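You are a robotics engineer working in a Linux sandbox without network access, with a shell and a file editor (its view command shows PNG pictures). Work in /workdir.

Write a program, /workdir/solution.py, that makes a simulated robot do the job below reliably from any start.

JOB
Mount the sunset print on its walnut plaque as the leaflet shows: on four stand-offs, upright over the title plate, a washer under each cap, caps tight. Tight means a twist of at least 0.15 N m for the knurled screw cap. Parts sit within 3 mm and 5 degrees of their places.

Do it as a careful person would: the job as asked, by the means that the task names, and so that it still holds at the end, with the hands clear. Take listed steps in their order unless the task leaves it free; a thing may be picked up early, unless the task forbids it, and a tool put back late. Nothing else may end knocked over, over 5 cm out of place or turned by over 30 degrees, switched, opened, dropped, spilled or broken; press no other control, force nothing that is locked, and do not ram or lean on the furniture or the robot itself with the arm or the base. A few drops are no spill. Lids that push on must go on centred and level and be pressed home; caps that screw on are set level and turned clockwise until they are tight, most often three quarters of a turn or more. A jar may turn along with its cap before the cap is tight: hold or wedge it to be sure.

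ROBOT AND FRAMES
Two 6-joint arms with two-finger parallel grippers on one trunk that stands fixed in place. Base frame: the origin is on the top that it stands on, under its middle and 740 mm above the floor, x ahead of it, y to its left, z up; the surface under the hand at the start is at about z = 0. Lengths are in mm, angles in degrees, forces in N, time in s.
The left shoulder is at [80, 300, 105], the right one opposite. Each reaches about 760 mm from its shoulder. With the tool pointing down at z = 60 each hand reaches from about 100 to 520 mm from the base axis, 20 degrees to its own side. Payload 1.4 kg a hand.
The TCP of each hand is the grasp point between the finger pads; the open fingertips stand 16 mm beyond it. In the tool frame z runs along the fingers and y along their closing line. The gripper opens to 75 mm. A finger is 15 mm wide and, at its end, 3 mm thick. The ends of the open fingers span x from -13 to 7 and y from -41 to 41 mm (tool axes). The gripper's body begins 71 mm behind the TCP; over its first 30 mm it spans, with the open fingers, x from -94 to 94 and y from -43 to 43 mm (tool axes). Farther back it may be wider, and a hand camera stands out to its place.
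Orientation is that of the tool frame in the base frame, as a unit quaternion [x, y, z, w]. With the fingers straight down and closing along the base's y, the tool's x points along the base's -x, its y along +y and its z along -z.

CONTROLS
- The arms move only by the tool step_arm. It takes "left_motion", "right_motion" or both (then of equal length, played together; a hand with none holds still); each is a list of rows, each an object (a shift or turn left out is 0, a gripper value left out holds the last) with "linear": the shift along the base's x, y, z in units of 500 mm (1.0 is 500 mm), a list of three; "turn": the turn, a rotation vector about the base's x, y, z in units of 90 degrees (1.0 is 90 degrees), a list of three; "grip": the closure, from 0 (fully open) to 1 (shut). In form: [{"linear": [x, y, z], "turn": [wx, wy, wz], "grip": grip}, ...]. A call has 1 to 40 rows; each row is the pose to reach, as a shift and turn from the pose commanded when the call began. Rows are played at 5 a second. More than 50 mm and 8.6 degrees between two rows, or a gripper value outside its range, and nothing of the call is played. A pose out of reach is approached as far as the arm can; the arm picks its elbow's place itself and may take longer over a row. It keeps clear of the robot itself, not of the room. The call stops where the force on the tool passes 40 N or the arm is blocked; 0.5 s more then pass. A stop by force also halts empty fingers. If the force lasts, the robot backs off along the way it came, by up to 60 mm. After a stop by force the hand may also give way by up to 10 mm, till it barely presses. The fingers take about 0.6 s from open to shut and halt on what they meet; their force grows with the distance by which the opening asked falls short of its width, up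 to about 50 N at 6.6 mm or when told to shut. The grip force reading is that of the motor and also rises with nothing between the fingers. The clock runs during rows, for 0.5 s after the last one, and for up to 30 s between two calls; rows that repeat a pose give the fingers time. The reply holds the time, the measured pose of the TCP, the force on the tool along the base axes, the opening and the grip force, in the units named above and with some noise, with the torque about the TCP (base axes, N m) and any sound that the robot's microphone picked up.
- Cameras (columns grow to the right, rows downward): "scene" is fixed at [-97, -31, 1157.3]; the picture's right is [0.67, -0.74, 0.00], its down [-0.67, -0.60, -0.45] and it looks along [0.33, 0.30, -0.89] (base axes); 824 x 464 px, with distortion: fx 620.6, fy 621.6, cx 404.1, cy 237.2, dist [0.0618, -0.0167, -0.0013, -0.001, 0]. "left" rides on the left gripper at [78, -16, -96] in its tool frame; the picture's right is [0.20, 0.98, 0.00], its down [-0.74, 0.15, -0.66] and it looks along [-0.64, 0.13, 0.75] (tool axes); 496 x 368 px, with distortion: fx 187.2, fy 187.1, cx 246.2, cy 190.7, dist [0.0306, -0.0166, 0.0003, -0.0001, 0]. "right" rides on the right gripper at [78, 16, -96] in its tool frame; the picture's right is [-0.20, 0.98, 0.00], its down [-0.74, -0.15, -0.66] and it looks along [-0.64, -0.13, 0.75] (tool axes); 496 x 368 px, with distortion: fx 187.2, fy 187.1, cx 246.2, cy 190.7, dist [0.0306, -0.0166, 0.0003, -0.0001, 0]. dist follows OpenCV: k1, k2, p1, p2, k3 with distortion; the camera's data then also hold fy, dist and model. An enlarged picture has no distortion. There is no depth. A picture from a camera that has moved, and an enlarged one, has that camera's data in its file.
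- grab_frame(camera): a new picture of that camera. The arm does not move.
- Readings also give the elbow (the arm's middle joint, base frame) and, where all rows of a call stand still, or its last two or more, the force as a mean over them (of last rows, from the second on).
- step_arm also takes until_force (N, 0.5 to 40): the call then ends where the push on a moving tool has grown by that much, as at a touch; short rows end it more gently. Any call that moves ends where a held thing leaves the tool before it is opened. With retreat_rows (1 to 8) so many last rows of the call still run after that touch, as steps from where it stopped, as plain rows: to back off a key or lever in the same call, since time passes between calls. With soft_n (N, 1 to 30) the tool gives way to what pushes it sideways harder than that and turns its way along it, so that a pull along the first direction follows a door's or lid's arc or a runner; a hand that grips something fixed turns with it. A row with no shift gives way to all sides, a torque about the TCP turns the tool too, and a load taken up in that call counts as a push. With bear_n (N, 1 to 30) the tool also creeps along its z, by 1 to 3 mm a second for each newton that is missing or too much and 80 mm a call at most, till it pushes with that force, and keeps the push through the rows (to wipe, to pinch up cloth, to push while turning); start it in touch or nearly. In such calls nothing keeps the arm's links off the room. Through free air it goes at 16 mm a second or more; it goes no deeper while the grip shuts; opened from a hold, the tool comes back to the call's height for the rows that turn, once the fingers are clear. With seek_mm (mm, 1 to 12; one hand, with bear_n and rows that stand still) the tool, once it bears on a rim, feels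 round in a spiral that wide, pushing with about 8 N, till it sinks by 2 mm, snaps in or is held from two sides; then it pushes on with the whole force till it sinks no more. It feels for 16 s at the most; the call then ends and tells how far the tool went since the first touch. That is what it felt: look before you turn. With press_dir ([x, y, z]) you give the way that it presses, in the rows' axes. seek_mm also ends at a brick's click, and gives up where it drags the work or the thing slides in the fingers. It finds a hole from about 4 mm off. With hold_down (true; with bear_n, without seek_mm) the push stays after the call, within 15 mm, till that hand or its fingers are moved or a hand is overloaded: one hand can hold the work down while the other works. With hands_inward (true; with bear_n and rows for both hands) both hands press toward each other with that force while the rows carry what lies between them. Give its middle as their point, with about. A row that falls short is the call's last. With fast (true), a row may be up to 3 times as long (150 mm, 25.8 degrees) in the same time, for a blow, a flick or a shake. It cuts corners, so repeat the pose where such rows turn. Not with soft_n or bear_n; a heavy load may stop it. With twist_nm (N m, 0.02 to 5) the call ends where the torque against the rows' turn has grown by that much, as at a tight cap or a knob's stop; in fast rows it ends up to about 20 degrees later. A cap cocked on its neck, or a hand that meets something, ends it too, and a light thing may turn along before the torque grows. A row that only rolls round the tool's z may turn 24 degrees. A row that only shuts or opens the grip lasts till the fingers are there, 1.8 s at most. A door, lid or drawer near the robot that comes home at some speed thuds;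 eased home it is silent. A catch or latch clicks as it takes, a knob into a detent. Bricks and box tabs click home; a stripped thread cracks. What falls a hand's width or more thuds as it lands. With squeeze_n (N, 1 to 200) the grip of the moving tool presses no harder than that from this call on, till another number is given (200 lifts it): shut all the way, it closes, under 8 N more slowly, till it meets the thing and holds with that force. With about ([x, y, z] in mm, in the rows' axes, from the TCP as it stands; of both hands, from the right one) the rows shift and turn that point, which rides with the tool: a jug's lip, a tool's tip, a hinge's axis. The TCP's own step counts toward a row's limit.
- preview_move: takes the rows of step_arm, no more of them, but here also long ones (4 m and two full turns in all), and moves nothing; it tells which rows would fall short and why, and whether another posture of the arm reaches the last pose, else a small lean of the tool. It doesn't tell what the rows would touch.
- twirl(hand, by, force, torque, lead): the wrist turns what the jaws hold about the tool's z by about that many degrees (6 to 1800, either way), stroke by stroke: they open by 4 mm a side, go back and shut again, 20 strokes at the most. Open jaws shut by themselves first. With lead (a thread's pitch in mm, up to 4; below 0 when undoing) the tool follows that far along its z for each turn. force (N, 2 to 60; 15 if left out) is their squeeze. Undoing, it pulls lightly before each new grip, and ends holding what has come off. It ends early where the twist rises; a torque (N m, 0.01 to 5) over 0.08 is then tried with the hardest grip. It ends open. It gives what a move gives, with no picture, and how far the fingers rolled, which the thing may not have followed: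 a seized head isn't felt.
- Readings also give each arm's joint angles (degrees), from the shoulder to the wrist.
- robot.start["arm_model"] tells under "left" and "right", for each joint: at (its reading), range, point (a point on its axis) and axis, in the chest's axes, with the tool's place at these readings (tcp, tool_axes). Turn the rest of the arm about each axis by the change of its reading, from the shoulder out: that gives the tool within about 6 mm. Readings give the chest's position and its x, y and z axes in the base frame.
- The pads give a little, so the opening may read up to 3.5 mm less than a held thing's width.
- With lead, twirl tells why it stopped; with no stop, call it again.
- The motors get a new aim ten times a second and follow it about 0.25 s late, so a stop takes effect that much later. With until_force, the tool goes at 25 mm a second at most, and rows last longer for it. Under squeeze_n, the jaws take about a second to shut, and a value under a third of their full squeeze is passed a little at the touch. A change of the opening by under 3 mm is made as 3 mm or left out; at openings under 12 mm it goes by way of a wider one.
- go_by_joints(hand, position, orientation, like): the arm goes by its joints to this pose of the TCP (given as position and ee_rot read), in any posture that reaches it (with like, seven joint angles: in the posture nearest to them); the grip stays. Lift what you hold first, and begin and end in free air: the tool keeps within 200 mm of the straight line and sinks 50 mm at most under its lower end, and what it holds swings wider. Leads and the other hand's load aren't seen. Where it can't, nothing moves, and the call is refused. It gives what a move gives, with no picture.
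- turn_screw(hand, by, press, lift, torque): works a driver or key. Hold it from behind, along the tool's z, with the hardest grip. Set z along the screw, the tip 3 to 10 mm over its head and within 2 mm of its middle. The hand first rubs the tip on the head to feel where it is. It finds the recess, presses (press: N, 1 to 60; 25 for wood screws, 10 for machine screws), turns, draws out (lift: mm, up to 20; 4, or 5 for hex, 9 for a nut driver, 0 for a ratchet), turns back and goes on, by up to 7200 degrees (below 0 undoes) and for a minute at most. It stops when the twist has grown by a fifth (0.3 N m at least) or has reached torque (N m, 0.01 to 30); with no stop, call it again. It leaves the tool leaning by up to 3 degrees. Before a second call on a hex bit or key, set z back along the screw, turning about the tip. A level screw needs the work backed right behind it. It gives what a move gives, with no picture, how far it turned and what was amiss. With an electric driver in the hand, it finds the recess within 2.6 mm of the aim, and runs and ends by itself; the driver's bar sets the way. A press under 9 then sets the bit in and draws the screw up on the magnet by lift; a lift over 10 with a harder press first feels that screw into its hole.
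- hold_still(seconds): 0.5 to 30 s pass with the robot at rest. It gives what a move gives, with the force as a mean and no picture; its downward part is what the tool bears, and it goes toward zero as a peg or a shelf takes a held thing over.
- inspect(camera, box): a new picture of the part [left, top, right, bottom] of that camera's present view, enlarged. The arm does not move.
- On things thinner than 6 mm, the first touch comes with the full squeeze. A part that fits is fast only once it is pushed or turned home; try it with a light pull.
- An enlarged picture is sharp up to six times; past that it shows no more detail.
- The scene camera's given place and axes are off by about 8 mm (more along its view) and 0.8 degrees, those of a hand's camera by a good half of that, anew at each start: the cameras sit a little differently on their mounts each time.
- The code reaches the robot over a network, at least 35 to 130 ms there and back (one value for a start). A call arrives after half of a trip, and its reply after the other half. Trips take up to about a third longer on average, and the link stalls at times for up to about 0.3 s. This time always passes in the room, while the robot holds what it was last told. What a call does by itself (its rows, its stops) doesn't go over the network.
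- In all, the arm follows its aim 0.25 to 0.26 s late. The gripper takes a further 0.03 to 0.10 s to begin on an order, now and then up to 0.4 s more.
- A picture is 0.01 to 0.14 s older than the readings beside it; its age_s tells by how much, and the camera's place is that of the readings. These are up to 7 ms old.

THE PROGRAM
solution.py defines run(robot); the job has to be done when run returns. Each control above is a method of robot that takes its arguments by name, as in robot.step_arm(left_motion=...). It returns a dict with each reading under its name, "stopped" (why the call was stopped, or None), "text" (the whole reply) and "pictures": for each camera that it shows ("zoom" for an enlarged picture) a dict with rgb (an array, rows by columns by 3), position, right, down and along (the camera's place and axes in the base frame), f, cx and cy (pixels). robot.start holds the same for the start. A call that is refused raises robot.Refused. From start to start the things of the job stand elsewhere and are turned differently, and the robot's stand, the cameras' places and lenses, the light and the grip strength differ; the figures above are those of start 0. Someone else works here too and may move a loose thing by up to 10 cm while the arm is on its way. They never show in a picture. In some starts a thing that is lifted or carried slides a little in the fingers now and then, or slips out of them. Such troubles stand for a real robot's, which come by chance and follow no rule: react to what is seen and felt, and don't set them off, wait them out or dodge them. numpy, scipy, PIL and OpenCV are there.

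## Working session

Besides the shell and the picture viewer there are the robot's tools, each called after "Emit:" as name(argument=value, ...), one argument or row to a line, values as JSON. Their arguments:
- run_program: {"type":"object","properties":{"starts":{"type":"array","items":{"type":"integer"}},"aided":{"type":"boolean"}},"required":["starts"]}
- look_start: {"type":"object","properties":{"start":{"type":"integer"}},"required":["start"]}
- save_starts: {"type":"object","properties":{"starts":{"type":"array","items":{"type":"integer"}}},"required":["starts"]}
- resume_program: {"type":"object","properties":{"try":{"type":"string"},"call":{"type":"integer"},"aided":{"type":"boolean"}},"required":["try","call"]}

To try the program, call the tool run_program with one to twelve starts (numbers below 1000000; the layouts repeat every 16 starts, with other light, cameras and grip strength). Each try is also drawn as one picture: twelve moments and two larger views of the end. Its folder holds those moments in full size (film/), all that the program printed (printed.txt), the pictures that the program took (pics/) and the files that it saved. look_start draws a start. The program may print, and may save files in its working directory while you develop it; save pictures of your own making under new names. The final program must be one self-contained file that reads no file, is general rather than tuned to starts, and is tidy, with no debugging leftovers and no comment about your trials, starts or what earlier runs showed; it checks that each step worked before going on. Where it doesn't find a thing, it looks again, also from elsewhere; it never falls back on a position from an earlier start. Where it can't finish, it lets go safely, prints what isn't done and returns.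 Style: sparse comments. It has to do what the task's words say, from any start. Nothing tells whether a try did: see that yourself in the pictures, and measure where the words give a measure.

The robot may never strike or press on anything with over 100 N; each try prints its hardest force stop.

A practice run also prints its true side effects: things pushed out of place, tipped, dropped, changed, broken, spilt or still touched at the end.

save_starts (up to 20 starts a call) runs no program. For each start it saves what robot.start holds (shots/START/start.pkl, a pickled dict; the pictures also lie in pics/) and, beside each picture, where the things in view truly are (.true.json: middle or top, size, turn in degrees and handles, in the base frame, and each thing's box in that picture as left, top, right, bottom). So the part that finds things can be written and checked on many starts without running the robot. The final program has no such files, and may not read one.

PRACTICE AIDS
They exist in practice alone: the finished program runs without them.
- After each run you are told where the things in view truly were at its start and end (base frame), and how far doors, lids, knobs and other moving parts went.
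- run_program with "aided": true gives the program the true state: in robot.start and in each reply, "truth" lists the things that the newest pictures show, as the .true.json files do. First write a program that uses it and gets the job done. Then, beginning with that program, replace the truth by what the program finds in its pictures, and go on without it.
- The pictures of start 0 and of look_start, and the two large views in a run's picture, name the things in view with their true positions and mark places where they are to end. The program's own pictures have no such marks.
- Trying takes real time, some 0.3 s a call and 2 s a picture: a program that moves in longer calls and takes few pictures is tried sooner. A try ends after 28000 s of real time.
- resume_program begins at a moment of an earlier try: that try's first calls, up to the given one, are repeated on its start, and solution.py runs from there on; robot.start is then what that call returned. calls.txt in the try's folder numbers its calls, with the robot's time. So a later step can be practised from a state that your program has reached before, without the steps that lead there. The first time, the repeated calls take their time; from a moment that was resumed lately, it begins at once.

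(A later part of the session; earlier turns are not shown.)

```bash
cd /workdir; ls; wc -l src/*.py exp/*.py; cat build.sh
```

```text
__pycache__
build.sh
col0.py
dev.py
err0.py
exp
fg0.py
fg1.py
fg2.py
fg3.py
kin_check.py
last.sh
lay.py
pics
pl0.py
pl1.py
plot.py
replay.py
runs
selffit.py
sheet.py
shots
smoke.py
solution.py
src
start0
t.py
t2.py
tile.py
v
world.py
  217 src/arm.py
   51 src/belief.py
   72 src/cam.py
  134 src/edge.py
  145 src/find.py
   31 src/hands.py
  121 src/kin.py
  133 src/parts.py
  120 src/room.py
  121 src/scene.py
   43 src/sheet.py
  150 src/things.py
   25 exp/base.py
   14 exp/e1.py
   15 exp/e10.py
   38 exp/e11.py
   56 exp/e2.py
   25 exp/e3.py
   15 exp/e4.py
   17 exp/e5.py
   19 exp/e6.py
   66 exp/e7.py
   68 exp/e8.py
   30 exp/e9.py
 1726 total
#!/bin/bash
cd /workdir
S=""; for m in kin cam edge things belief arm find parts room scene hands sheet job; do [ -f src/$m.py ] && S="$S src/$m.py"; done
if [ -n "$1" ]; then cat $S exp/base.py exp/$1.py > solution.py; else cat $S | grep -v '#D$' > solution.py; fi
python3 -m py_compile solution.py && wc -l solution.py
```

```bash
cd /workdir; cat src/kin.py src/cam.py
```

```text
import copy
import math
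import numpy as np
import cv2
from scipy.spatial.transform import Rotation as Rot
from scipy.optimize import least_squares
from scipy import ndimage

UP = np.array([0., 0., 1.])


def vec(*a):
    return np.array(a, float)


def unit(v):
    return v / np.linalg.norm(v, axis=-1, keepdims=True)


def wrap(a):
    return (a + 180.) % 360. - 180.


def rotv(v):
    return Rot.from_rotvec(np.radians(v)).as_matrix()


def logr(R):
    return np.degrees(Rot.from_matrix(R).as_rotvec())


def rx(a):
    c, s = math.cos(math.radians(a)), math.sin(math.radians(a))
    return np.array([[1, 0, 0], [0, c, -s], [0, s, c]])


def ry(a):
    c, s = math.cos(math.radians(a)), math.sin(math.radians(a))
    return np.array([[c, 0, s], [0, 1, 0], [-s, 0, c]])


def rz(a):
    c, s = math.cos(math.radians(a)), math.sin(math.radians(a))
    return np.array([[c, -s, 0], [s, c, 0], [0, 0, 1]])


def pose(R=np.eye(3), p=(0, 0, 0)):
    T = np.eye(4)
    T[:3, :3], T[:3, 3] = R, p
    return T


def inv(T):
    return pose(T[:3, :3].T, -T[:3, :3].T @ T[:3, 3])


def app(T, P):
    return np.asarray(P, float) @ T[:3, :3].T + T[:3, 3]


def shifted(T, d):
    return pose(T[:3, :3], T[:3, 3] + d)


def heading(v):
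    return math.degrees(math.atan2(v[1], v[0]))


def down(yaw, lean=0.):
    """Fingers down, the camera looking toward yaw; lean swings the fingertips that way."""
    return rz(yaw) @ ry(180. - lean)


class Chain:
    """Kinematics of one arm. Angles: base, shoulder, elbow, wrist pitch, wrist yaw, roll."""
    SHOULDER, UPPER, FORE, DROP, WRIST = 20., 264., 245., 60., 74.
    HAND = vec(-44., 0., -166.3)

    def __init__(self, side, model, chest_z):
        self.sign = 1. if side == 'right' else -1.
        self.base = vec(*model['point'][0][:2], chest_z)
        lim = np.array([self.angles(r) for r in np.array(model['range']).T])
        self.lo, self.hi = lim.min(0), lim.max(0)

    def angles(self, j):
        return vec(self.sign * j[0], j[1], j[3], j[4], self.sign * (90. - j[5]), self.sign * j[6])

    def frames(self, q):
        R = rz(q[0])
        out = [pose(R, self.base)]
        for step, turn in (((self.SHOULDER, 0, 0), ry(q[1])), ((0, 0, self.UPPER), ry(q[2] - 90.)),
                           ((self.FORE, 0, self.DROP), ry(q[3])), ((self.WRIST, 0, 0), rz(q[4])),
                           ((0, 0, 0), rx(q[5]))):
            out.append(out[-1] @ pose(turn, step))
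        return out + [out[-1] @ pose(ry(90.)) @ pose(p=-self.HAND)]

    def fk(self, q):
        return self.frames(q)[-1]

    def ik(self, T):
        w = app(T, self.HAND) - self.base
        a1 = heading(w)
        M = rz(-a1) @ T[:3, :3] @ ry(-90.)
        a5 = math.degrees(math.asin(np.clip(M[1, 0], -1, 1)))
        pitch = math.degrees(math.atan2(-M[2, 0], M[0, 0]))
        a6 = math.degrees(math.atan2(-M[1, 2], M[1, 1]))
        r = math.hypot(w[0], w[1]) - self.SHOULDER - self.WRIST * math.cos(math.radians(pitch))
        h = w[2] + self.WRIST * math.sin(math.radians(pitch))
        d, fore = math.hypot(r, h), math.hypot(self.FORE, self.DROP)
        if not abs(self.UPPER - fore) + 1 < d < self.UPPER + fore - .01:
            return None
        a2 = math.degrees(math.atan2(r, h) - math.acos((self.UPPER ** 2 + d * d - fore ** 2) / (2 * self.UPPER * d)))
        bend = 180. - math.degrees(math.acos((self.UPPER ** 2 + fore ** 2 - d * d) / (2 * self.UPPER * fore)))
        a3 = bend + math.degrees(math.atan2(self.DROP, self.FORE))
        return vec(a1, a2, a3, wrap(pitch - a2 - a3 + 90.), a5, a6)

    def room(self, q):
        """Degrees left to the nearest joint limit or to the stretched elbow."""
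        if q is None:
            return -99.
        return min((q - self.lo).min(), (self.hi - q).min(), (q[2] - 22.) / 2)


TABLE = vec(112., 126., 98.)


def soft(x, lo, hi):
    return np.clip((x - lo) / (hi - lo), 0., 1.)


def sample(img, px):
    flat = px.astype(np.float32).reshape(-1, px.shape[-2], 2)
    out = np.concatenate([cv2.remap(img, flat[i:i + 30000], None, cv2.INTER_LINEAR, borderMode=cv2.BORDER_REPLICATE)
                          for i in range(0, len(flat), 30000)])
    return out.reshape(px.shape[:-1] + img.shape[2:])


class View:
    """A picture with its camera. T takes camera coordinates to the base frame."""

    def __init__(self, pic, gain=np.ones(3)):
        self.rgb = pic['rgb']
        self.h, self.w = self.rgb.shape[:2]
        c = self.rgb[::4, ::4].reshape(-1, 3) + 1.
        green = c[(c[:, 1] > 1.03 * c[:, 0]) & (c[:, 1] > 1.12 * c[:, 2]) & (c[:, 1] > 70)]
        self.gain = TABLE / np.median(green, 0) if len(green) > .12 * len(c) else gain
        self.img = (self.rgb * self.gain).astype(np.float32)
        self.open = np.ones((self.h, self.w), np.float32)
        u, _, v = np.linalg.svd(np.c_[pic['right'], pic['down'], pic['along']])
        self.T = pose(u @ v, pic['position'])
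        self.f = vec(pic['f'], pic.get('fy', pic['f']))
        self.c = vec(pic['cx'], pic['cy'])
        self.dist = np.asarray(pic.get('dist', np.zeros(5)), float)

    def bend(self, n):
        k1, k2, p1, p2, k3 = self.dist
        x, y = n[..., 0], n[..., 1]
        r2 = np.minimum(x * x + y * y, 3.2)
        k = 1 + r2 * (k1 + r2 * (k2 + r2 * k3))
        return np.stack([x * k + 2 * p1 * x * y + p2 * (r2 + 2 * x * x),
                         y * k + p1 * (r2 + 2 * y * y) + 2 * p2 * x * y], -1)

    def pix(self, C):
        """Pixels of points given in camera coordinates."""
        n = C[..., :2] / np.maximum(C[..., 2:], 1.)
        px = (self.bend(n) if self.dist.any() else n) * self.f + self.c
        return np.where(C[..., 2:] > 1., np.clip(px, -9000, 9000), -9000.)

    def ray(self, px):
        d = (np.asarray(px, float) - self.c) / self.f
        n = d.copy()
        for _ in range(6 if self.dist.any() else 0):
            n += d - self.bend(n)
        return np.concatenate([n, np.ones_like(n[..., :1])], -1)

    def project(self, P):
        return self.pix(app(inv(self.T), P))

    def on_plane(self, px, z):
        d = self.ray(px) @ self.T[:3, :3].T
        return self.T[:3, 3] + d * ((z - self.T[2, 3]) / d[..., 2:])

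    def clear(self, px, margin=2):
        """Whether these pixels lie in the picture and are not covered."""
        inside = ((px >= margin) & (px <= vec(self.w, self.h) - 1 - margin)).all(-1)
        at = np.where(inside[..., None], px + .5, 0).astype(int)
        return inside & (self.open[at[..., 1], at[..., 0]] > 0)

    def cover(self, C, margin=1.5):
        """Leaves out what lies behind the hull of these points (camera coordinates)."""
        hull = cv2.convexHull(np.round(self.pix(C[C[:, 2] > 8])).astype(np.int32))
        cv2.fillConvexPoly(self.open, hull, 0.)
        cv2.polylines(self.open, [hull], True, 0., max(1, int(2 * margin * self.f[0] / 120)))
```

```bash
cd /workdir; cat src/edge.py src/things.py src/belief.py
```

```text
class Edges:
    """Points on a thing's edges. The outside lies toward D x (line of sight); r rounds the edge."""

    def __init__(self, P, D, test, r=0., sigma=.3):
        self.P, self.test, self.r, self.sigma = np.asarray(P, float), test, r, sigma
        self.D = np.broadcast_to(D, self.P.shape)

    def only(self, keep):
        return Edges(self.P[keep], self.D[keep], self.test, self.r, self.sigma)

    def seen_from(self, eye):
        N = unit(np.cross(self.D, eye - self.P))
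        return self.P + self.r * N, N


def line(a, b, test, step=4., trim=0., **k):
    a, b = vec(*a), vec(*b)
    d = np.linalg.norm(b - a)
    s = np.linspace(trim, d - trim, max(2, int(d / step)))
    return Edges(a + s[:, None] * (b - a) / d, (b - a) / d, test, **k)


def circle(n):
    a = np.arange(n) * 2 * np.pi / n
    return np.c_[np.cos(a), np.sin(a), 0 * a]


def ring(c, radius, test, n=32, **k):
    return Edges(vec(*c) + radius * circle(n), np.cross(UP, circle(n)), test, **k)


def corners(half_x, half_y, z, y=0.):
    return vec((-half_x, y - half_y, z), (half_x, y - half_y, z), (half_x, y + half_y, z), (-half_x, y + half_y, z))


def sides(c):
    return zip(c, np.roll(c, -1, 0))


def merged(edges):
    groups = {}
    for e in edges:
        groups.setdefault((e.test, e.r, e.sigma), []).append(e)
    return [Edges(np.concatenate([e.P for e in g]), np.concatenate([e.D for e in g]), *key)
            for key, g in groups.items()]


def probe(view, T, e, reach):
    """Looks across each edge point for the real edge. Gives model points, found pixels, normals, quality."""
    M = inv(view.T) @ T
    P, N = e.seen_from(inv(M)[:3, 3])
    px = view.pix(app(M, P))
    ok = view.clear(px, 4)
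    if not ok.any():
        return None
    P, N, px = P[ok], N[ok], px[ok]
    t = unit(view.pix(app(M, P + .1 * e.D[ok])) - px + 1e-9)
    n = np.c_[t[:, 1], -t[:, 0]]
    n *= np.sign(((view.pix(app(M, P + .1 * N)) - px) * n).sum(1))[:, None]
    g, k = 4, int(2 * reach) + 1
    s = np.arange(-k - g - 1, k + g + 2) * .5
    at = px[:, None] + s[None, :, None] * n[:, None]
    prof = sum(sample(view.img, at + j * t[:, None]) for j in (-1, 0, 1)) / 3
    a, b = prof[:, :-2 * g], prof[:, 2 * g:]
    way = unit(b - a + 1e-3)
    steep = ((prof[:, g + 1:-g + 1] - prof[:, g - 1:-g - 1]) * way).sum(-1)
    good = e.test(a, b) * view.clear(at[:, g:-g])
    score = good * np.sqrt(np.maximum(steep, 0) + 1) * (1 - .3 * (s[g:-g] / s[-g]) ** 2)
    best, rows = score[:, 1:-1].argmax(1) + 1, np.arange(len(P))
    near = (best + g)[:, None] + np.arange(-g, g + 1)
    level = (prof[rows[:, None], near] * way[rows, best][:, None]).sum(-1)
    rise = np.maximum(np.diff(level, axis=1), 0) ** 2 + 1e-6
    off = (rise * (s[near][:, 1:] - .25)).sum(1) / rise.sum(1)
    return P, px + off[:, None] * n, n, good[rows, best] * soft(steep[rows, best], 1., 5.)


def gap(A, B):
    """Shift (mm) and turn (degrees) that take pose B to pose A."""
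    return np.r_[A[:3, 3] - B[:3, 3], logr(A[:3, :3] @ B[:3, :3].T)]


def moved(T, d):
    return pose(rotv(d[3:]) @ T[:3, :3], T[:3, 3] + d[:3])


def doubt(mm, deg):
    return np.diag(np.r_[np.broadcast_to(mm, 3), np.broadcast_to(deg, 3)] ** 2.)


class Fit:
    """T and cov count the prior in; info and pull are what the picture alone tells about gap(pose, T)."""

    def __init__(self, T, cov, info=np.zeros((6, 6)), pull=np.zeros(6), tally=None):
        self.T, self.cov, self.info, self.pull, self.tally = T, cov, info, pull, tally or {}

    def hits(self, *tests):
        return sum(n for t, (n, _) in self.tally.items() if not tests or t in tests)

    def share(self, *tests):
        return self.hits(*tests) / max(1, sum(n for t, (_, n) in self.tally.items() if not tests or t in tests))

    def spread(self, p):
        """Standard deviation (mm) of where a point of the model lies."""
        J = np.c_[np.eye(3), np.cross(np.eye(3), self.T[:3, :3] @ p).T * np.pi / 180]
        return math.sqrt(np.trace(J @ self.cov @ J.T))


def track(views, model, T0, cov, reaches=(12, 6, 3, 2), start=None):
    """Fits a thing's pose to its edges. cov tells how well T0 is known (base axes)."""
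    T, prior = T0 if start is None else start, np.linalg.inv(cov)
    for reach in reaches:
        found = [(v, e, *hit) for v in views for e in merged(model(app(inv(T), v.T[:3, 3]), v))
                 if len(e.P) and (hit := probe(v, T, e, reach))]
        if not found:
            return Fit(T0, cov)
        for scale in np.geomspace(max(reach / 2, 1.), max(reach / 6, .5), 5):
            H, g, tally = np.zeros((6, 6)), np.zeros(6), {}
            for v, e, P, px, n, good in found:
                lever = P @ T[:3, :3].T
                C = app(inv(v.T), lever + T[:3, 3])
                at = v.pix(C)
                res = ((px - at) * n).sum(1)
                J = np.stack([((v.pix(C + .01 * d) - at) * n).sum(1) * 100 for d in v.T[:3, :3]], 1)
                J = np.c_[J, np.cross(lever, J) * np.pi / 180]
                w = good / (1 + (res / (scale * e.sigma / .3)) ** 2) ** 2 / (2 * e.sigma) ** 2
                H += J.T @ (J * w[:, None])
                g += J.T @ (res * w)
                hit = (good > .3) & (np.abs(res) < 4 * e.sigma)
                tally[e.test] = np.add(tally.get(e.test, 0), (hit.sum(), len(hit)))
            d = np.linalg.solve(H + prior, g + prior @ gap(T0, T))
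            T = moved(T, d)
    return Fit(T, np.linalg.inv(H + prior), H, g - H @ d, tally)


def warmth(c):
    return (c[..., 0] - c[..., 1]) / (c[..., 0] + c[..., 1] + 8.)


def light(c):
    return np.log(c.mean(-1) + 10.)


def tint(c):
    """Redness, blueness and brightness of a colour, each against the table's."""
    r, g, b = np.moveaxis(np.log((c + 4.) / (TABLE + 4.).astype(np.float32)), -1, 0)
    return r - g, b - g, g


def is_table(c):
    red, blue, lit = tint(c)
    return soft(red, .12, .06) * soft(red, -.25, -.15) * soft(blue, .2, .12) * soft(blue, -.22, -.12) * soft(lit, .55, .4)


def is_walnut(c):
    red, blue, lit = tint(c)
    return soft(red, .24, .3) * soft(red, .62, .54) * soft(blue, -.19, -.11) * soft(blue, .25, .16) * soft(lit, .25, .05)


def is_pine(c):
    red, blue, lit = tint(c)
    return soft(red, .2, .3) * soft(red, .62, .54) * soft(blue, -.06, -.14) * soft(lit, -.35, -.15)


def is_hills(c):
    red, blue, _ = tint(c)
    return soft(red, .25, .35) * soft(blue, .17, .28)


def is_sky(c):
    red, blue, lit = tint(c)
    return np.maximum(soft(red, .15, .25) * soft(blue, -.06, -.16) * soft(lit, -.1, .1), .7 * soft(lit, .45, .6))


def is_steel(c):
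    red, blue, lit = tint(c)
    return soft(red, .05, .11) * soft(red, .4, .32) * soft(blue, -.13, -.06) * soft(blue, .45, .35) * soft(lit, -.55, -.3)


def is_black(c):
    red, blue, lit = tint(c)
    return soft(lit, -.2, -.45) * soft(red, .42, .34) * soft(blue, -.1, 0.) * soft(red, .06, .12)


def differ(a, b):
    return soft(np.linalg.norm(np.log((a + 10.) / (b + 10.)), axis=-1), .06, .25)


def walnut_edge(a, b):
    return soft(warmth(a) - warmth(b), .05, .15) * soft(warmth(b), .03, -.02) * soft(warmth(a), .03, .1)


def foot_edge(a, b):
    return soft(warmth(a) - warmth(b), .04, .12) * soft(warmth(b), .06, .01) * soft(warmth(a), .03, .1)


def title_edge(a, b):
    yellow = tint(b)[1] - tint(a)[1]
    return (soft(light(a) - light(b), .15, .45) * soft(warmth(b), .03, .1)
            * soft(np.maximum(yellow / 2, (light(a) - light(b)) / 4 - .05), .05, .2))


def stud_edge(a, b):
    return soft(warmth(b) - warmth(a), .02, .1) * soft(warmth(b), .05, .1) * soft(light(a) - light(b), -.3, .2)


def pine_edge(a, b):
    return soft(warmth(a) - warmth(b), .04, .12) * soft(warmth(b), .05, 0.) * soft(light(a) - light(b), -.2, .1)


def print_edge(a, b):
    inner = np.maximum(is_hills(a), is_sky(a))
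    return inner * differ(a, b) * soft(inner - np.maximum(is_hills(b), is_sky(b)), .1, .5)


def finger_edge(a, b):
    return soft(light(b) - light(a), .1, .35) * soft(a.max(-1), 105, 80) * soft(np.abs(tint(a)[0] - .2), .2, .12)


PLAQUE, BOARD, PRINT = vec(121.92, 91.44, 20.), vec(105., 85., 8.), vec(101.6, 63.5, 41.)
STUDS = corners(86.36, 48.26, 50.3, 8.7)
HOLES = corners(86.36, 48.26, 0.)
REST = vec(60., 40., 40.)


def slab(eye, size, top_test, r=0.):
    out = []
    for (a, b), (c, d) in zip(sides(corners(*(size - r))), sides(corners(*size[:2], 0.))):
        facing = unit(np.cross(b - a, UP)) @ unit(eye - (a + b) / 2)
        if facing < 0:
            out.append(line(a, b, top_test, 4, 3, r=r))
        elif facing > .15:
            out.append(line(c, d, foot_edge, 8, 6, sigma=.8))
    return out


def stud_edges(eye, top, low):
    foot, toward = vec(*top[:2], low), circle(16) @ unit((eye - top) * [1, 1, 0])
    out = [line(foot, top, stud_edge, 1.5, 2.5, r=2.9), line(top, foot, stud_edge, 1.5, 2.5, r=2.9),
           ring(top, 2.1, stud_edge, 16).only(toward < -.7)]
    return out + [ring(foot, 2.9, stud_edge, 16).only(toward > .3)] * int(low == PLAQUE[2])


def plaque_model(eye, view, stack=(20.,) * 4):
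    title = [line(a, b, title_edge, 3, 2) for a, b in sides(corners(40., 9., 20.3, -74.7))]
    studs = [e for top, low in zip(STUDS, stack) if low < 45 for e in stud_edges(eye, top, low)]
    return slab(eye, PLAQUE, walnut_edge, 3.) + title + studs


def board_model(eye, view):
    return slab(eye, BOARD, pine_edge)


def print_model(eye, view):
    return [line(a, b, print_edge, 4, 3) for a, b in sides(corners(*PRINT[:2], 0.))]


def finger_model(eye, view):
    """The outline of both fingers in the tool frame."""
    out, half = [], view.width / 2
    for s in (-1, 1):
        outer = [(7 - .06 * z, s * (half + t), z) for z, t in ((11, 2.65), (-15, 6.3), (-21, 8.6), (-40, 15.8))]
        runs = [(a, b, vec(0, s, 0), 1.5) for a, b in zip(outer, outer[1:])]
        runs.append(((4.6, s * (half + .9), 16), (4.6, s * (half + 1.7), 16), UP, .25))
        if half > 30:
            far = [(x, s * (half + .45), z) for x, z in ((-14.6, 8), (-26, -8), (-35.6, -24))]
            runs += [(a, b, vec(0, -s, 0), 1.5) for a, b in zip(far, far[1:])]
            runs.append(((-4, s * (half + .45), 16.4), (1, s * (half + .45), 16.4), vec(0, -s, 0), 1.))
        for a, b, outward, step in runs:
            if np.cross(np.subtract(b, a), eye - a) @ outward < 0:
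                a, b = b, a
            out.append(line(a, b, finger_edge, step, sigma=.4))
    return out


def hand_hulls(width):
    """Convex pieces of the gripper in the tool frame."""
    out = [np.r_[corners(42., 48., -60.), corners(42., 48., -100.)] - (38., 0, 0)]
    for s in (-1, 1):
        cuts = [[(x, s * (width / 2 + y), z) for x in span for y in (0, t)]
                for z, span, t in ((16.5, (-7, 6), 2.7), (-15, (-31, 8), 6.5), (-66, (-66, 13), 27))]
        out += [vec(*cuts[0], *cuts[1]), vec(*cuts[1], *cuts[2])]
    return out


class Belief:
    """Kalman filter over the arms' errors and the places of the large things."""

    def __init__(self):
        self.x, self.P = np.zeros(0), np.zeros((0, 0))

    def add(self, mean, sigma):
        n = len(self.x)
        self.x = np.r_[self.x, np.zeros(len(mean))]
        self.P = np.pad(self.P, (0, len(mean)))
        at = np.arange(n, len(self.x))
        self.reset(at, mean, sigma)
        return at

    def reset(self, at, mean, sigma):
        self.x[at] = mean
        self.P[at, :] = self.P[:, at] = 0
        self.P[at, at] = np.square(sigma)

    def loosen(self, at, sigma):
        self.P[at, at] += np.square(sigma)

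    def slope(self, f, at, x):
        y = f(x)
        J = np.zeros((len(y), len(x)))
        for i in at:
            J[:, i] = (f(x + .01 * (np.arange(len(x)) == i)) - y) / .01
        return y, J

    def spread(self, f, at):
        J = self.slope(f, at, self.x)[1]
        return J @ self.P @ J.T

    def learn(self, f, at, noise, gate=np.inf):
        """Takes in that f(state) is zero within noise, unless that is too unlikely."""
        x = self.x
        for _ in range(3):
            y, J = self.slope(f, at, x)
            y += J @ (self.x - x)
            S = np.linalg.inv(J @ self.P @ J.T + noise)
            K = self.P @ J.T @ S
            x, last = self.x - K @ y, x
            if np.abs(x - last).max() < .5:
                break
        surprise = y @ S @ y
        if surprise < gate:
            A = np.eye(len(x)) - K @ J
            self.x, self.P = x, A @ self.P @ A.T + K @ noise @ K.T
        return surprise
```

```bash
cd /workdir; cat src/arm.py src/find.py
```

```text
class Setback(Exception):
    """A step went wrong in a way that another try may mend."""


def stride(A, B):
    """The size of a step between two poses in mm, a turn counted like the shift that takes as long."""
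    d = gap(A, B)
    return max(np.linalg.norm(d[:3]), 5.6 * np.linalg.norm(d[3:]))


class Arm:
    """One arm. Joint angles are as read; poses are true ones, as far as the belief knows the arm's errors."""
    FRICTION, SAG = vec(.5, 1.25, .95, .75, .6, .8), vec(0., .2, .05, .15, 0., 0.)

    def __init__(self, robot, side, belief):
        self.robot, self.side, self.belief = robot, side, belief
        self.chain = Chain(side, robot.start['arm_model'][side], robot.start['chest position'][2])
        self.lag = np.array([self.SAG - self.FRICTION, self.SAG + self.FRICTION])
        self.aim = None
        self.note(robot.start)
        self.gain, self.load = np.ones(3), None
        home = self.chain.fk(self.q)
        self.mount = inv(home) @ View(robot.start['pictures'][side]).T
        # base shift, joint offsets, camera shift and turn, backlash
        self.at = belief.add(np.r_[np.zeros(15), [.1] * 6],
                             np.r_[[25.] * 3, 1., 1., 1., 4., 3., 3., [6.] * 3, [.5] * 3, [.05] * 6])
        belief.learn(lambda x: gap(self.tool(x=x), home)[:3], self.at, doubt(4., 0.)[:3, :3])
        self.wide = self.make_view(robot.start['pictures'][side])

    def note(self, reply):
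        """Takes the readings; the position is finer than the rounded joint angles."""
        q = self.chain.angles(reply[self.side + '_joint angles'])
        p = self.chain.fk(q)[:3, 3]
        J = np.stack([(self.chain.fk(q + d * 1e-3)[:3, 3] - p) * 1e3 for d in np.eye(6)], 1)
        self.q = q + np.linalg.solve(J.T @ J + 9 * np.eye(6), J.T @ (reply[self.side + '_position'] - p))
        self.width, self.force = reply[self.side + '_width'], vec(*reply[self.side + '_wrist_force'])
        if self.aim is None:
            self.aim = self.q
        self.slack = np.clip((self.aim - self.q - self.SAG) / self.FRICTION * 1.3, -1, 1)

    def tool(self, q=None, slack=0., x=None):
        e = (self.belief.x if x is None else x)[self.at]
        if q is None:
            q, slack = self.q, self.slack
        return shifted(self.chain.fk(q + e[3:9] - e[15:] * slack), e[:3])

    def lens(self, x=None):
        """The camera's pose in the tool frame."""
        return moved(self.mount, (self.belief.x if x is None else x)[self.at][9:15])

    def solve(self, T):
        e = self.belief.x[self.at]
        q = self.chain.ik(shifted(T, -e[:3]))
        return None if q is None else q - e[3:9]

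    def make_view(self, pic):
        view = View(pic, self.gain)
        view.arm, view.q, view.slack, view.width = self, self.q, self.slack, self.width
        self.gain = view.gain
        self.place(view)
        for hull in hand_hulls(self.width) + ([] if self.load is None else [self.load]):
            view.cover(app(inv(self.lens()), hull))
        return view

    def camera(self, view, x=None):
        return self.tool(view.q, view.slack, x) @ self.lens(x)

    def place(self, view):
        view.T = self.camera(view)

    def find_fingers(self, views):
        """Learns from the fingers' outline where the camera sits on the hand."""
        bare = [copy.copy(v) for v in views]
        for v in bare:
            v.T, v.open = self.mount, np.ones_like(v.open)
        along = self.mount[:3, 2]
        fit = max((track(bare, finger_model, np.eye(4), doubt(6., .3), (14, 8, 4, 2, 2), pose(p=d * along))
                   for d in (-7, 0, 7)), key=Fit.hits)
        tip = vec(3., 0., 12.)
        seen = app(inv(self.mount) @ fit.T, tip)
        if fit.share() > .55 and fit.spread(tip) < 1.5:
            self.belief.learn(lambda x: app(self.lens(x), seen) - tip, self.at, np.eye(3) * .7 ** 2)
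        return fit

    def call(self, name, **args):
        reply = getattr(self.robot, name)(**args)
        self.note(reply)
        return reply

    def play(self, aims, grip=None, **options):
        """Plays joint aims as rows. Gives the reason if the arm was stopped."""
        fk, rows, last = self.chain.fk, [], self.aim
        for aim in aims:
            aim = np.clip(aim, self.chain.lo + .1, self.chain.hi - .1)
            n = int(stride(fk(aim), fk(last)) / 46) + 1
            rows += [last + (aim - last) * (i + 1) / n for i in range(n)]
            last = aim
        for i in range(0, len(rows), 40):
            part = rows[i:i + 40]
            steps = [gap(fk(aim), fk(self.aim)) for aim in part]
            motion = [{'linear': (d[:3] / 500).tolist(), 'turn': (d[3:] / 90).tolist()} for d in steps]
            if grip is not None:
                motion = [dict(row, grip=1 - grip / 75) for row in motion]
            self.aim = part[-1]
            reply = self.call('step_arm', **{self.side + '_motion': motion}, **options)
            if reply['stopped'] or 'out of reach' in reply['text']:
                self.aim = self.q
                return reply['stopped'] or 'out of reach'
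        return None

    def follow(self, path, pace=34., **options):
        """Goes through these joint angles, aiming ahead by what friction holds back."""
        points = np.array([self.q, *path])
        tools = [self.chain.fk(q) for q in points]
        lengths = [max(stride(a, b), 4 * np.abs(p - q).max(), 1e-3)
                   for a, b, p, q in zip(tools, tools[1:], points, points[1:])]
        marks = np.r_[0, np.cumsum(lengths)]
        left, stops = min(1.5, pace), [marks[-1]]
        while stops[0] > 1.3 * left:
            stops.insert(0, stops[0] - left)
            left = min(3 * left, pace)
        stops = np.union1d(stops, [m for m, d in zip(marks[1:], lengths) if d > 20])
        ahead, last, aims = self.aim - self.q, self.q, []
        for s in stops:
            q = vec(*(np.interp(s, marks, column) for column in points.T))
            way = np.where(np.abs(points[-1] - points[0]) + np.ptp(points, axis=0) > .3, np.sign(q - last), 0)
            ahead = np.where(way > 0, self.lag[1], np.where(way < 0, self.lag[0], ahead))
            aims.append(q + ahead)
            last = q
        stopped = self.play(aims + aims[-1:], **options)
        for j in np.nonzero(np.abs(points[-1] - points[-2]) > 1.5)[0]:
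            side, lag = int(points[-1, j] > points[-2, j]), self.aim[j] - self.q[j]
            if not stopped and abs(lag - self.lag[side, j]) < .7:
                self.lag[side, j] += .15 * (lag - self.lag[side, j])
        return stopped

    def straight(self, T, start=None):
        """Joint angles along a straight line to this pose, or None."""
        start = self.tool() if start is None else start
        n = int(stride(T, start) / 12) + 1
        path = [self.solve(moved(start, gap(T, start) * (i + 1) / n)) for i in range(n)]
        return None if min(map(self.chain.room, path)) < -1.5 else path

    def slide(self, T, pace=12., within=None, **options):
        """Goes straight to a pose, and corrects until it is within so many mm."""
        for _ in range(5):
            path = self.straight(T)
            if path is None:
                raise Setback('a pose is out of reach')
            stopped = self.follow(path, pace, **options)
            if stopped or within is None or np.linalg.norm(gap(T, self.tool())[:3]) < within:
                return stopped
        return None

    def nudge(self, turns):
        """Turns some joints a little; the others are left to their friction."""
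        aim = np.where(turns > 0, self.q + turns + self.lag[1], np.where(turns < 0, self.q + turns + self.lag[0], self.aim))
        return self.play([aim] * 3)

    def slopes(self, point):
        """How a point of the tool shifts for a degree of each joint."""
        at = [app(self.tool(self.q + d), point) for d in np.r_[np.zeros((1, 6)), np.eye(6) * .01]]
        return (np.array(at[1:]) - at[0]).T * 100

    def miss(self, point, goal):
        """The level shift by which this point of the tool would miss the goal if the shoulder alone took it there."""
        way, off = self.slopes(point)[:, 1], goal - app(self.tool(), point)
        return (off - way * off[2] / way[2])[:2]

    def trim(self, point, goal, within=.3, tries=8):
        """Lines a point of the tool up with the goal. Joints move in jerks, so each shift goes to one with a short lever."""
        for _ in range(tries):
            off, J = self.miss(point, goal), self.slopes(point)
            if np.linalg.norm(off) < within:
                break
            J = J[:2] - np.outer(J[:2, 1], J[2] / J[2, 1])
            across, turns = unit(vec(J[1, 5], -J[0, 5])), np.zeros(6)
            if abs(off @ across) > .7 * within:
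                need = {j: off @ across / (J[:, j] @ across + 1e-9) for j in (0, 3, 4)}
                j = min(need, key=lambda j: abs(math.log(abs(need[j]) / .6)) + .3 * (j == 0))
                turns[j] = math.copysign(np.clip(abs(need[j]), .3, 1.5), need[j])
            roll = (off - J @ turns) @ J[:, 5] / (J[:, 5] @ J[:, 5])
            turns[5] = math.copysign(max(abs(roll), .3), roll) * (abs(roll) > .2)
            q0 = self.q  #D
            self.nudge(turns)
            print('   trim', off, turns[[0, 3, 4, 5]], self.q - q0)  #D
        return np.linalg.norm(self.miss(point, goal))

    def dip(self, point, z):
        """Takes a point of the tool to this height by the shoulder alone, which does not make it skid where it touches."""
        return self.nudge(np.eye(6)[1] * (z - app(self.tool(), point)[2]) / self.slopes(point)[2, 1])

    def grip(self, width, **options):
        self.play([self.aim] * 2, grip=width, **options)

    def picture(self, name, **args):
        """A picture taken at rest."""
        for _ in range(3):
            pic, = getattr(self.robot, name)(camera=self.side, **args)['pictures'].values()
            if stride(View(pic).T, self.chain.fk(self.q) @ self.mount) < 1.2:
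                break
            self.call('hold_still', seconds=.5)
        return self.make_view(pic)

    def look(self):
        self.wide = self.picture('grab_frame')
        return self.wide

    def zoom(self, point, span):
        """An enlarged picture, span mm wide at this point."""
        wide = self.wide
        C = app(inv(self.tool() @ self.lens()), point)
        half = np.clip(span / 2 * wide.f[0] / C[2], wide.w / 12, wide.w / 2) * vec(1., wide.h / wide.w)
        middle = np.clip(wide.pix(C), half, vec(wide.w, wide.h) - half)
        return self.picture('inspect', box=[int(round(v)) for v in (*(middle - half), *(middle + half))])


class Map:
    """A grid over the table."""

    def __init__(self, step, x=(-40, 760), y=(-800, 1200)):
        self.step, self.origin = step, vec(x[0], y[0])
        self.xy = np.stack(np.meshgrid(np.arange(*x, step), np.arange(*y, step), indexing='ij'), -1)

    def seen(self, view, z):
        """The picture laid on the level z, and how well each cell is seen."""
        P = np.dstack([self.xy, np.full(self.xy.shape[:2], z)])
        px, way = view.project(P), unit(view.T[:3, 3] - P)
        blur = max(.5, .35 * self.step * view.f[0] / 300)
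        return sample(cv2.GaussianBlur(view.img, (0, 0), blur), px), view.clear(px) * soft(way[..., 2], .3, 1.) ** 2

    def evidence(self, views, z, tests):
        total, weight = np.zeros((len(tests),) + self.xy.shape[:2]), .02
        for view in views:
            c, w = self.seen(view, z)
            total += [(2 * test(c) - 1) * w for test in tests]
            weight = weight + w
        return dict(zip(tests, (total / weight).astype(np.float32)))

    def read(self, values, P):
        at = (P[..., :2] - self.origin) / self.step
        return ndimage.map_coordinates(values, np.moveaxis(at, -1, 0), order=1, mode='nearest')


def within(P, size, grow=0.):
    return (np.abs(P[..., :2]) < size[:2] + grow).all(-1)


def plaque_pattern(P):
    inner, title = within(P, PLAQUE, -6), within(P - (0, -74.7, 0), vec(40., 9.))
    return {is_walnut: inner * ~title - 1. * (within(P, PLAQUE, 26) & ~within(P, PLAQUE, 8)), is_sky: 4. * title}


def board_pattern(P):
    return {is_pine: within(P, BOARD, -6) - 1. * (within(P, BOARD, 26) & ~within(P, BOARD, 8))}


def print_pattern(P):
    inner, outer = within(P, PRINT, -5), within(P, PRINT, 24) & ~within(P, PRINT, 8)
    return {is_hills: inner * (P[..., 1] < -10) - .5 * outer, is_sky: inner * (P[..., 1] > 10) - .5 * outer,
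            is_table: .4 * outer}


def overlay(values, kernel):
    return cv2.filter2D(values, -1, kernel.astype(np.float32), borderType=cv2.BORDER_CONSTANT)


def matches(views, pattern, z, count=3):
    """The likeliest places (x, y, yaw) of a pattern of colours, with their scores."""
    grid, patch = Map(8), Map(8, (-184, 185), (-184, 185))
    P = np.dstack([patch.xy, 0 * patch.xy[..., 0]])
    maps = grid.evidence(views, z, list(pattern(P)))
    yaws, scores = np.arange(-180, 180, 8), []
    for yaw in yaws:
        kernels = pattern(P @ rz(yaw))
        scores.append(sum(1.6 * overlay(maps[t], k) - .6 * overlay(np.abs(maps[t]), np.abs(k)) for t, k in kernels.items())
                      / sum(np.abs(k).sum() for k in kernels.values()))
    scores, out = np.array(scores), []
    for _ in range(count):
        k, i, j = np.unravel_index(scores.argmax(), scores.shape)
        out.append((vec(*grid.xy[i, j], yaws[k]), scores[k, i, j]))
        near = np.linalg.norm(grid.xy - grid.xy[i, j], axis=-1) < 70
        scores[(np.abs(wrap(yaws - yaws[k])) < 50)[:, None, None] & near] = -1
    return out


class Thing:
    """A large flat thing whose place the belief keeps."""
    PLAY = np.r_[[.25] * 3, [.06] * 6, np.zeros(12)]

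    def __init__(self, belief, model, pattern, z, top):
        self.belief, self.model, self.pattern, self.z, self.top = belief, model, pattern, z, top
        self.at, self.known = belief.add(np.zeros(3), np.ones(3)), False

    def pose(self, x=None):
        px, py, yaw = (self.belief.x if x is None else x)[self.at]
        return pose(rz(yaw), (px, py, self.z))

    def measure(self, view, close=None):
        """Fits the thing in this picture and an enlarged one from the same place, beginning where it is believed to be."""
        arm, belief = view.arm, self.belief
        arm.place(view)
        eye, T0 = view.T, self.pose()

        def appears(x):
            return eye @ inv(arm.camera(view, x)) @ self.pose(x)

        J = belief.slope(lambda x: gap(appears(x), T0), np.r_[arm.at, self.at], belief.x)[1]
        play = J[:, arm.at] * self.PLAY ** 2 @ J[:, arm.at].T
        cov = J @ belief.P @ J.T + play
        wide = 2.5 * Fit(T0, cov).spread(vec(80., 60., 0.)) * view.f[0] / (eye[2, 3] - self.top)
        fit = track([view], self.model, T0, cov, [r for r in (32, 20, 12, 7) if r < 1.6 * wide] + [4, 2])
        if close is not None:
            close.T = view.T
            fit = track([view, close], self.model, T0, cov, (5, 3, 2), fit.T)
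        fit.view, fit.appears, fit.play = view, appears, play
        return fit

    def accept(self, fit, gate=40.):
        blur = np.linalg.inv(fit.info + 1e-6 * np.eye(6))
        surprise = self.belief.learn(lambda x: gap(fit.appears(x), fit.T) - blur @ fit.pull,
                                     np.r_[fit.view.arm.at, self.at], blur + fit.play, gate)
        return surprise < gate

    def watch(self, view, close=None, share=.55):
        """Learns from this picture if it shows the thing. Gives the fit, placed anew, or None."""
        fit = self.measure(view, close)
        if fit.hits() < 30 or fit.share() < share or not self.accept(fit):
            return None
        before = view.T
        view.arm.place(view)
        fit.T = view.T @ inv(before) @ fit.T
        return fit

    def find(self, views):
        """Searches these pictures for the thing, wherever it may be."""
        saved, best = (self.belief.x.copy(), self.belief.P.copy()), None
        for view in views:
            view.arm.place(view)
        for place, score in matches(views, self.pattern, self.top):
            if score < .25:
                break
            self.belief.reset(self.at, place, (15., 15., 8.))
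            rim = app(self.pose(), np.concatenate([e.P for e in self.model(vec(0., 0., 500.), None)]))
            for view in sorted(views, key=lambda v: -(v.clear(v.project(rim)) * unit(v.T[:3, 3] - rim)[:, 2]).sum())[:2]:
                fit = self.measure(view)
                fit.worth = fit.hits() * fit.share() ** 2 * score
                sure = fit.share() > .6 and fit.hits() > 50 and fit.spread(vec(80., 60., 0.)) < 4
                if sure and (best is None or fit.worth > best[0].worth):
                    best = fit, place
        self.belief.x, self.belief.P = saved
        if best is None:
            return False
        fit, place = best
        self.belief.reset(self.at, place, (40., 40., 20.))
        self.known = self.accept(fit)
        for view in views:
            if self.known and view is not fit.view:
                self.watch(view)
        return self.known
```

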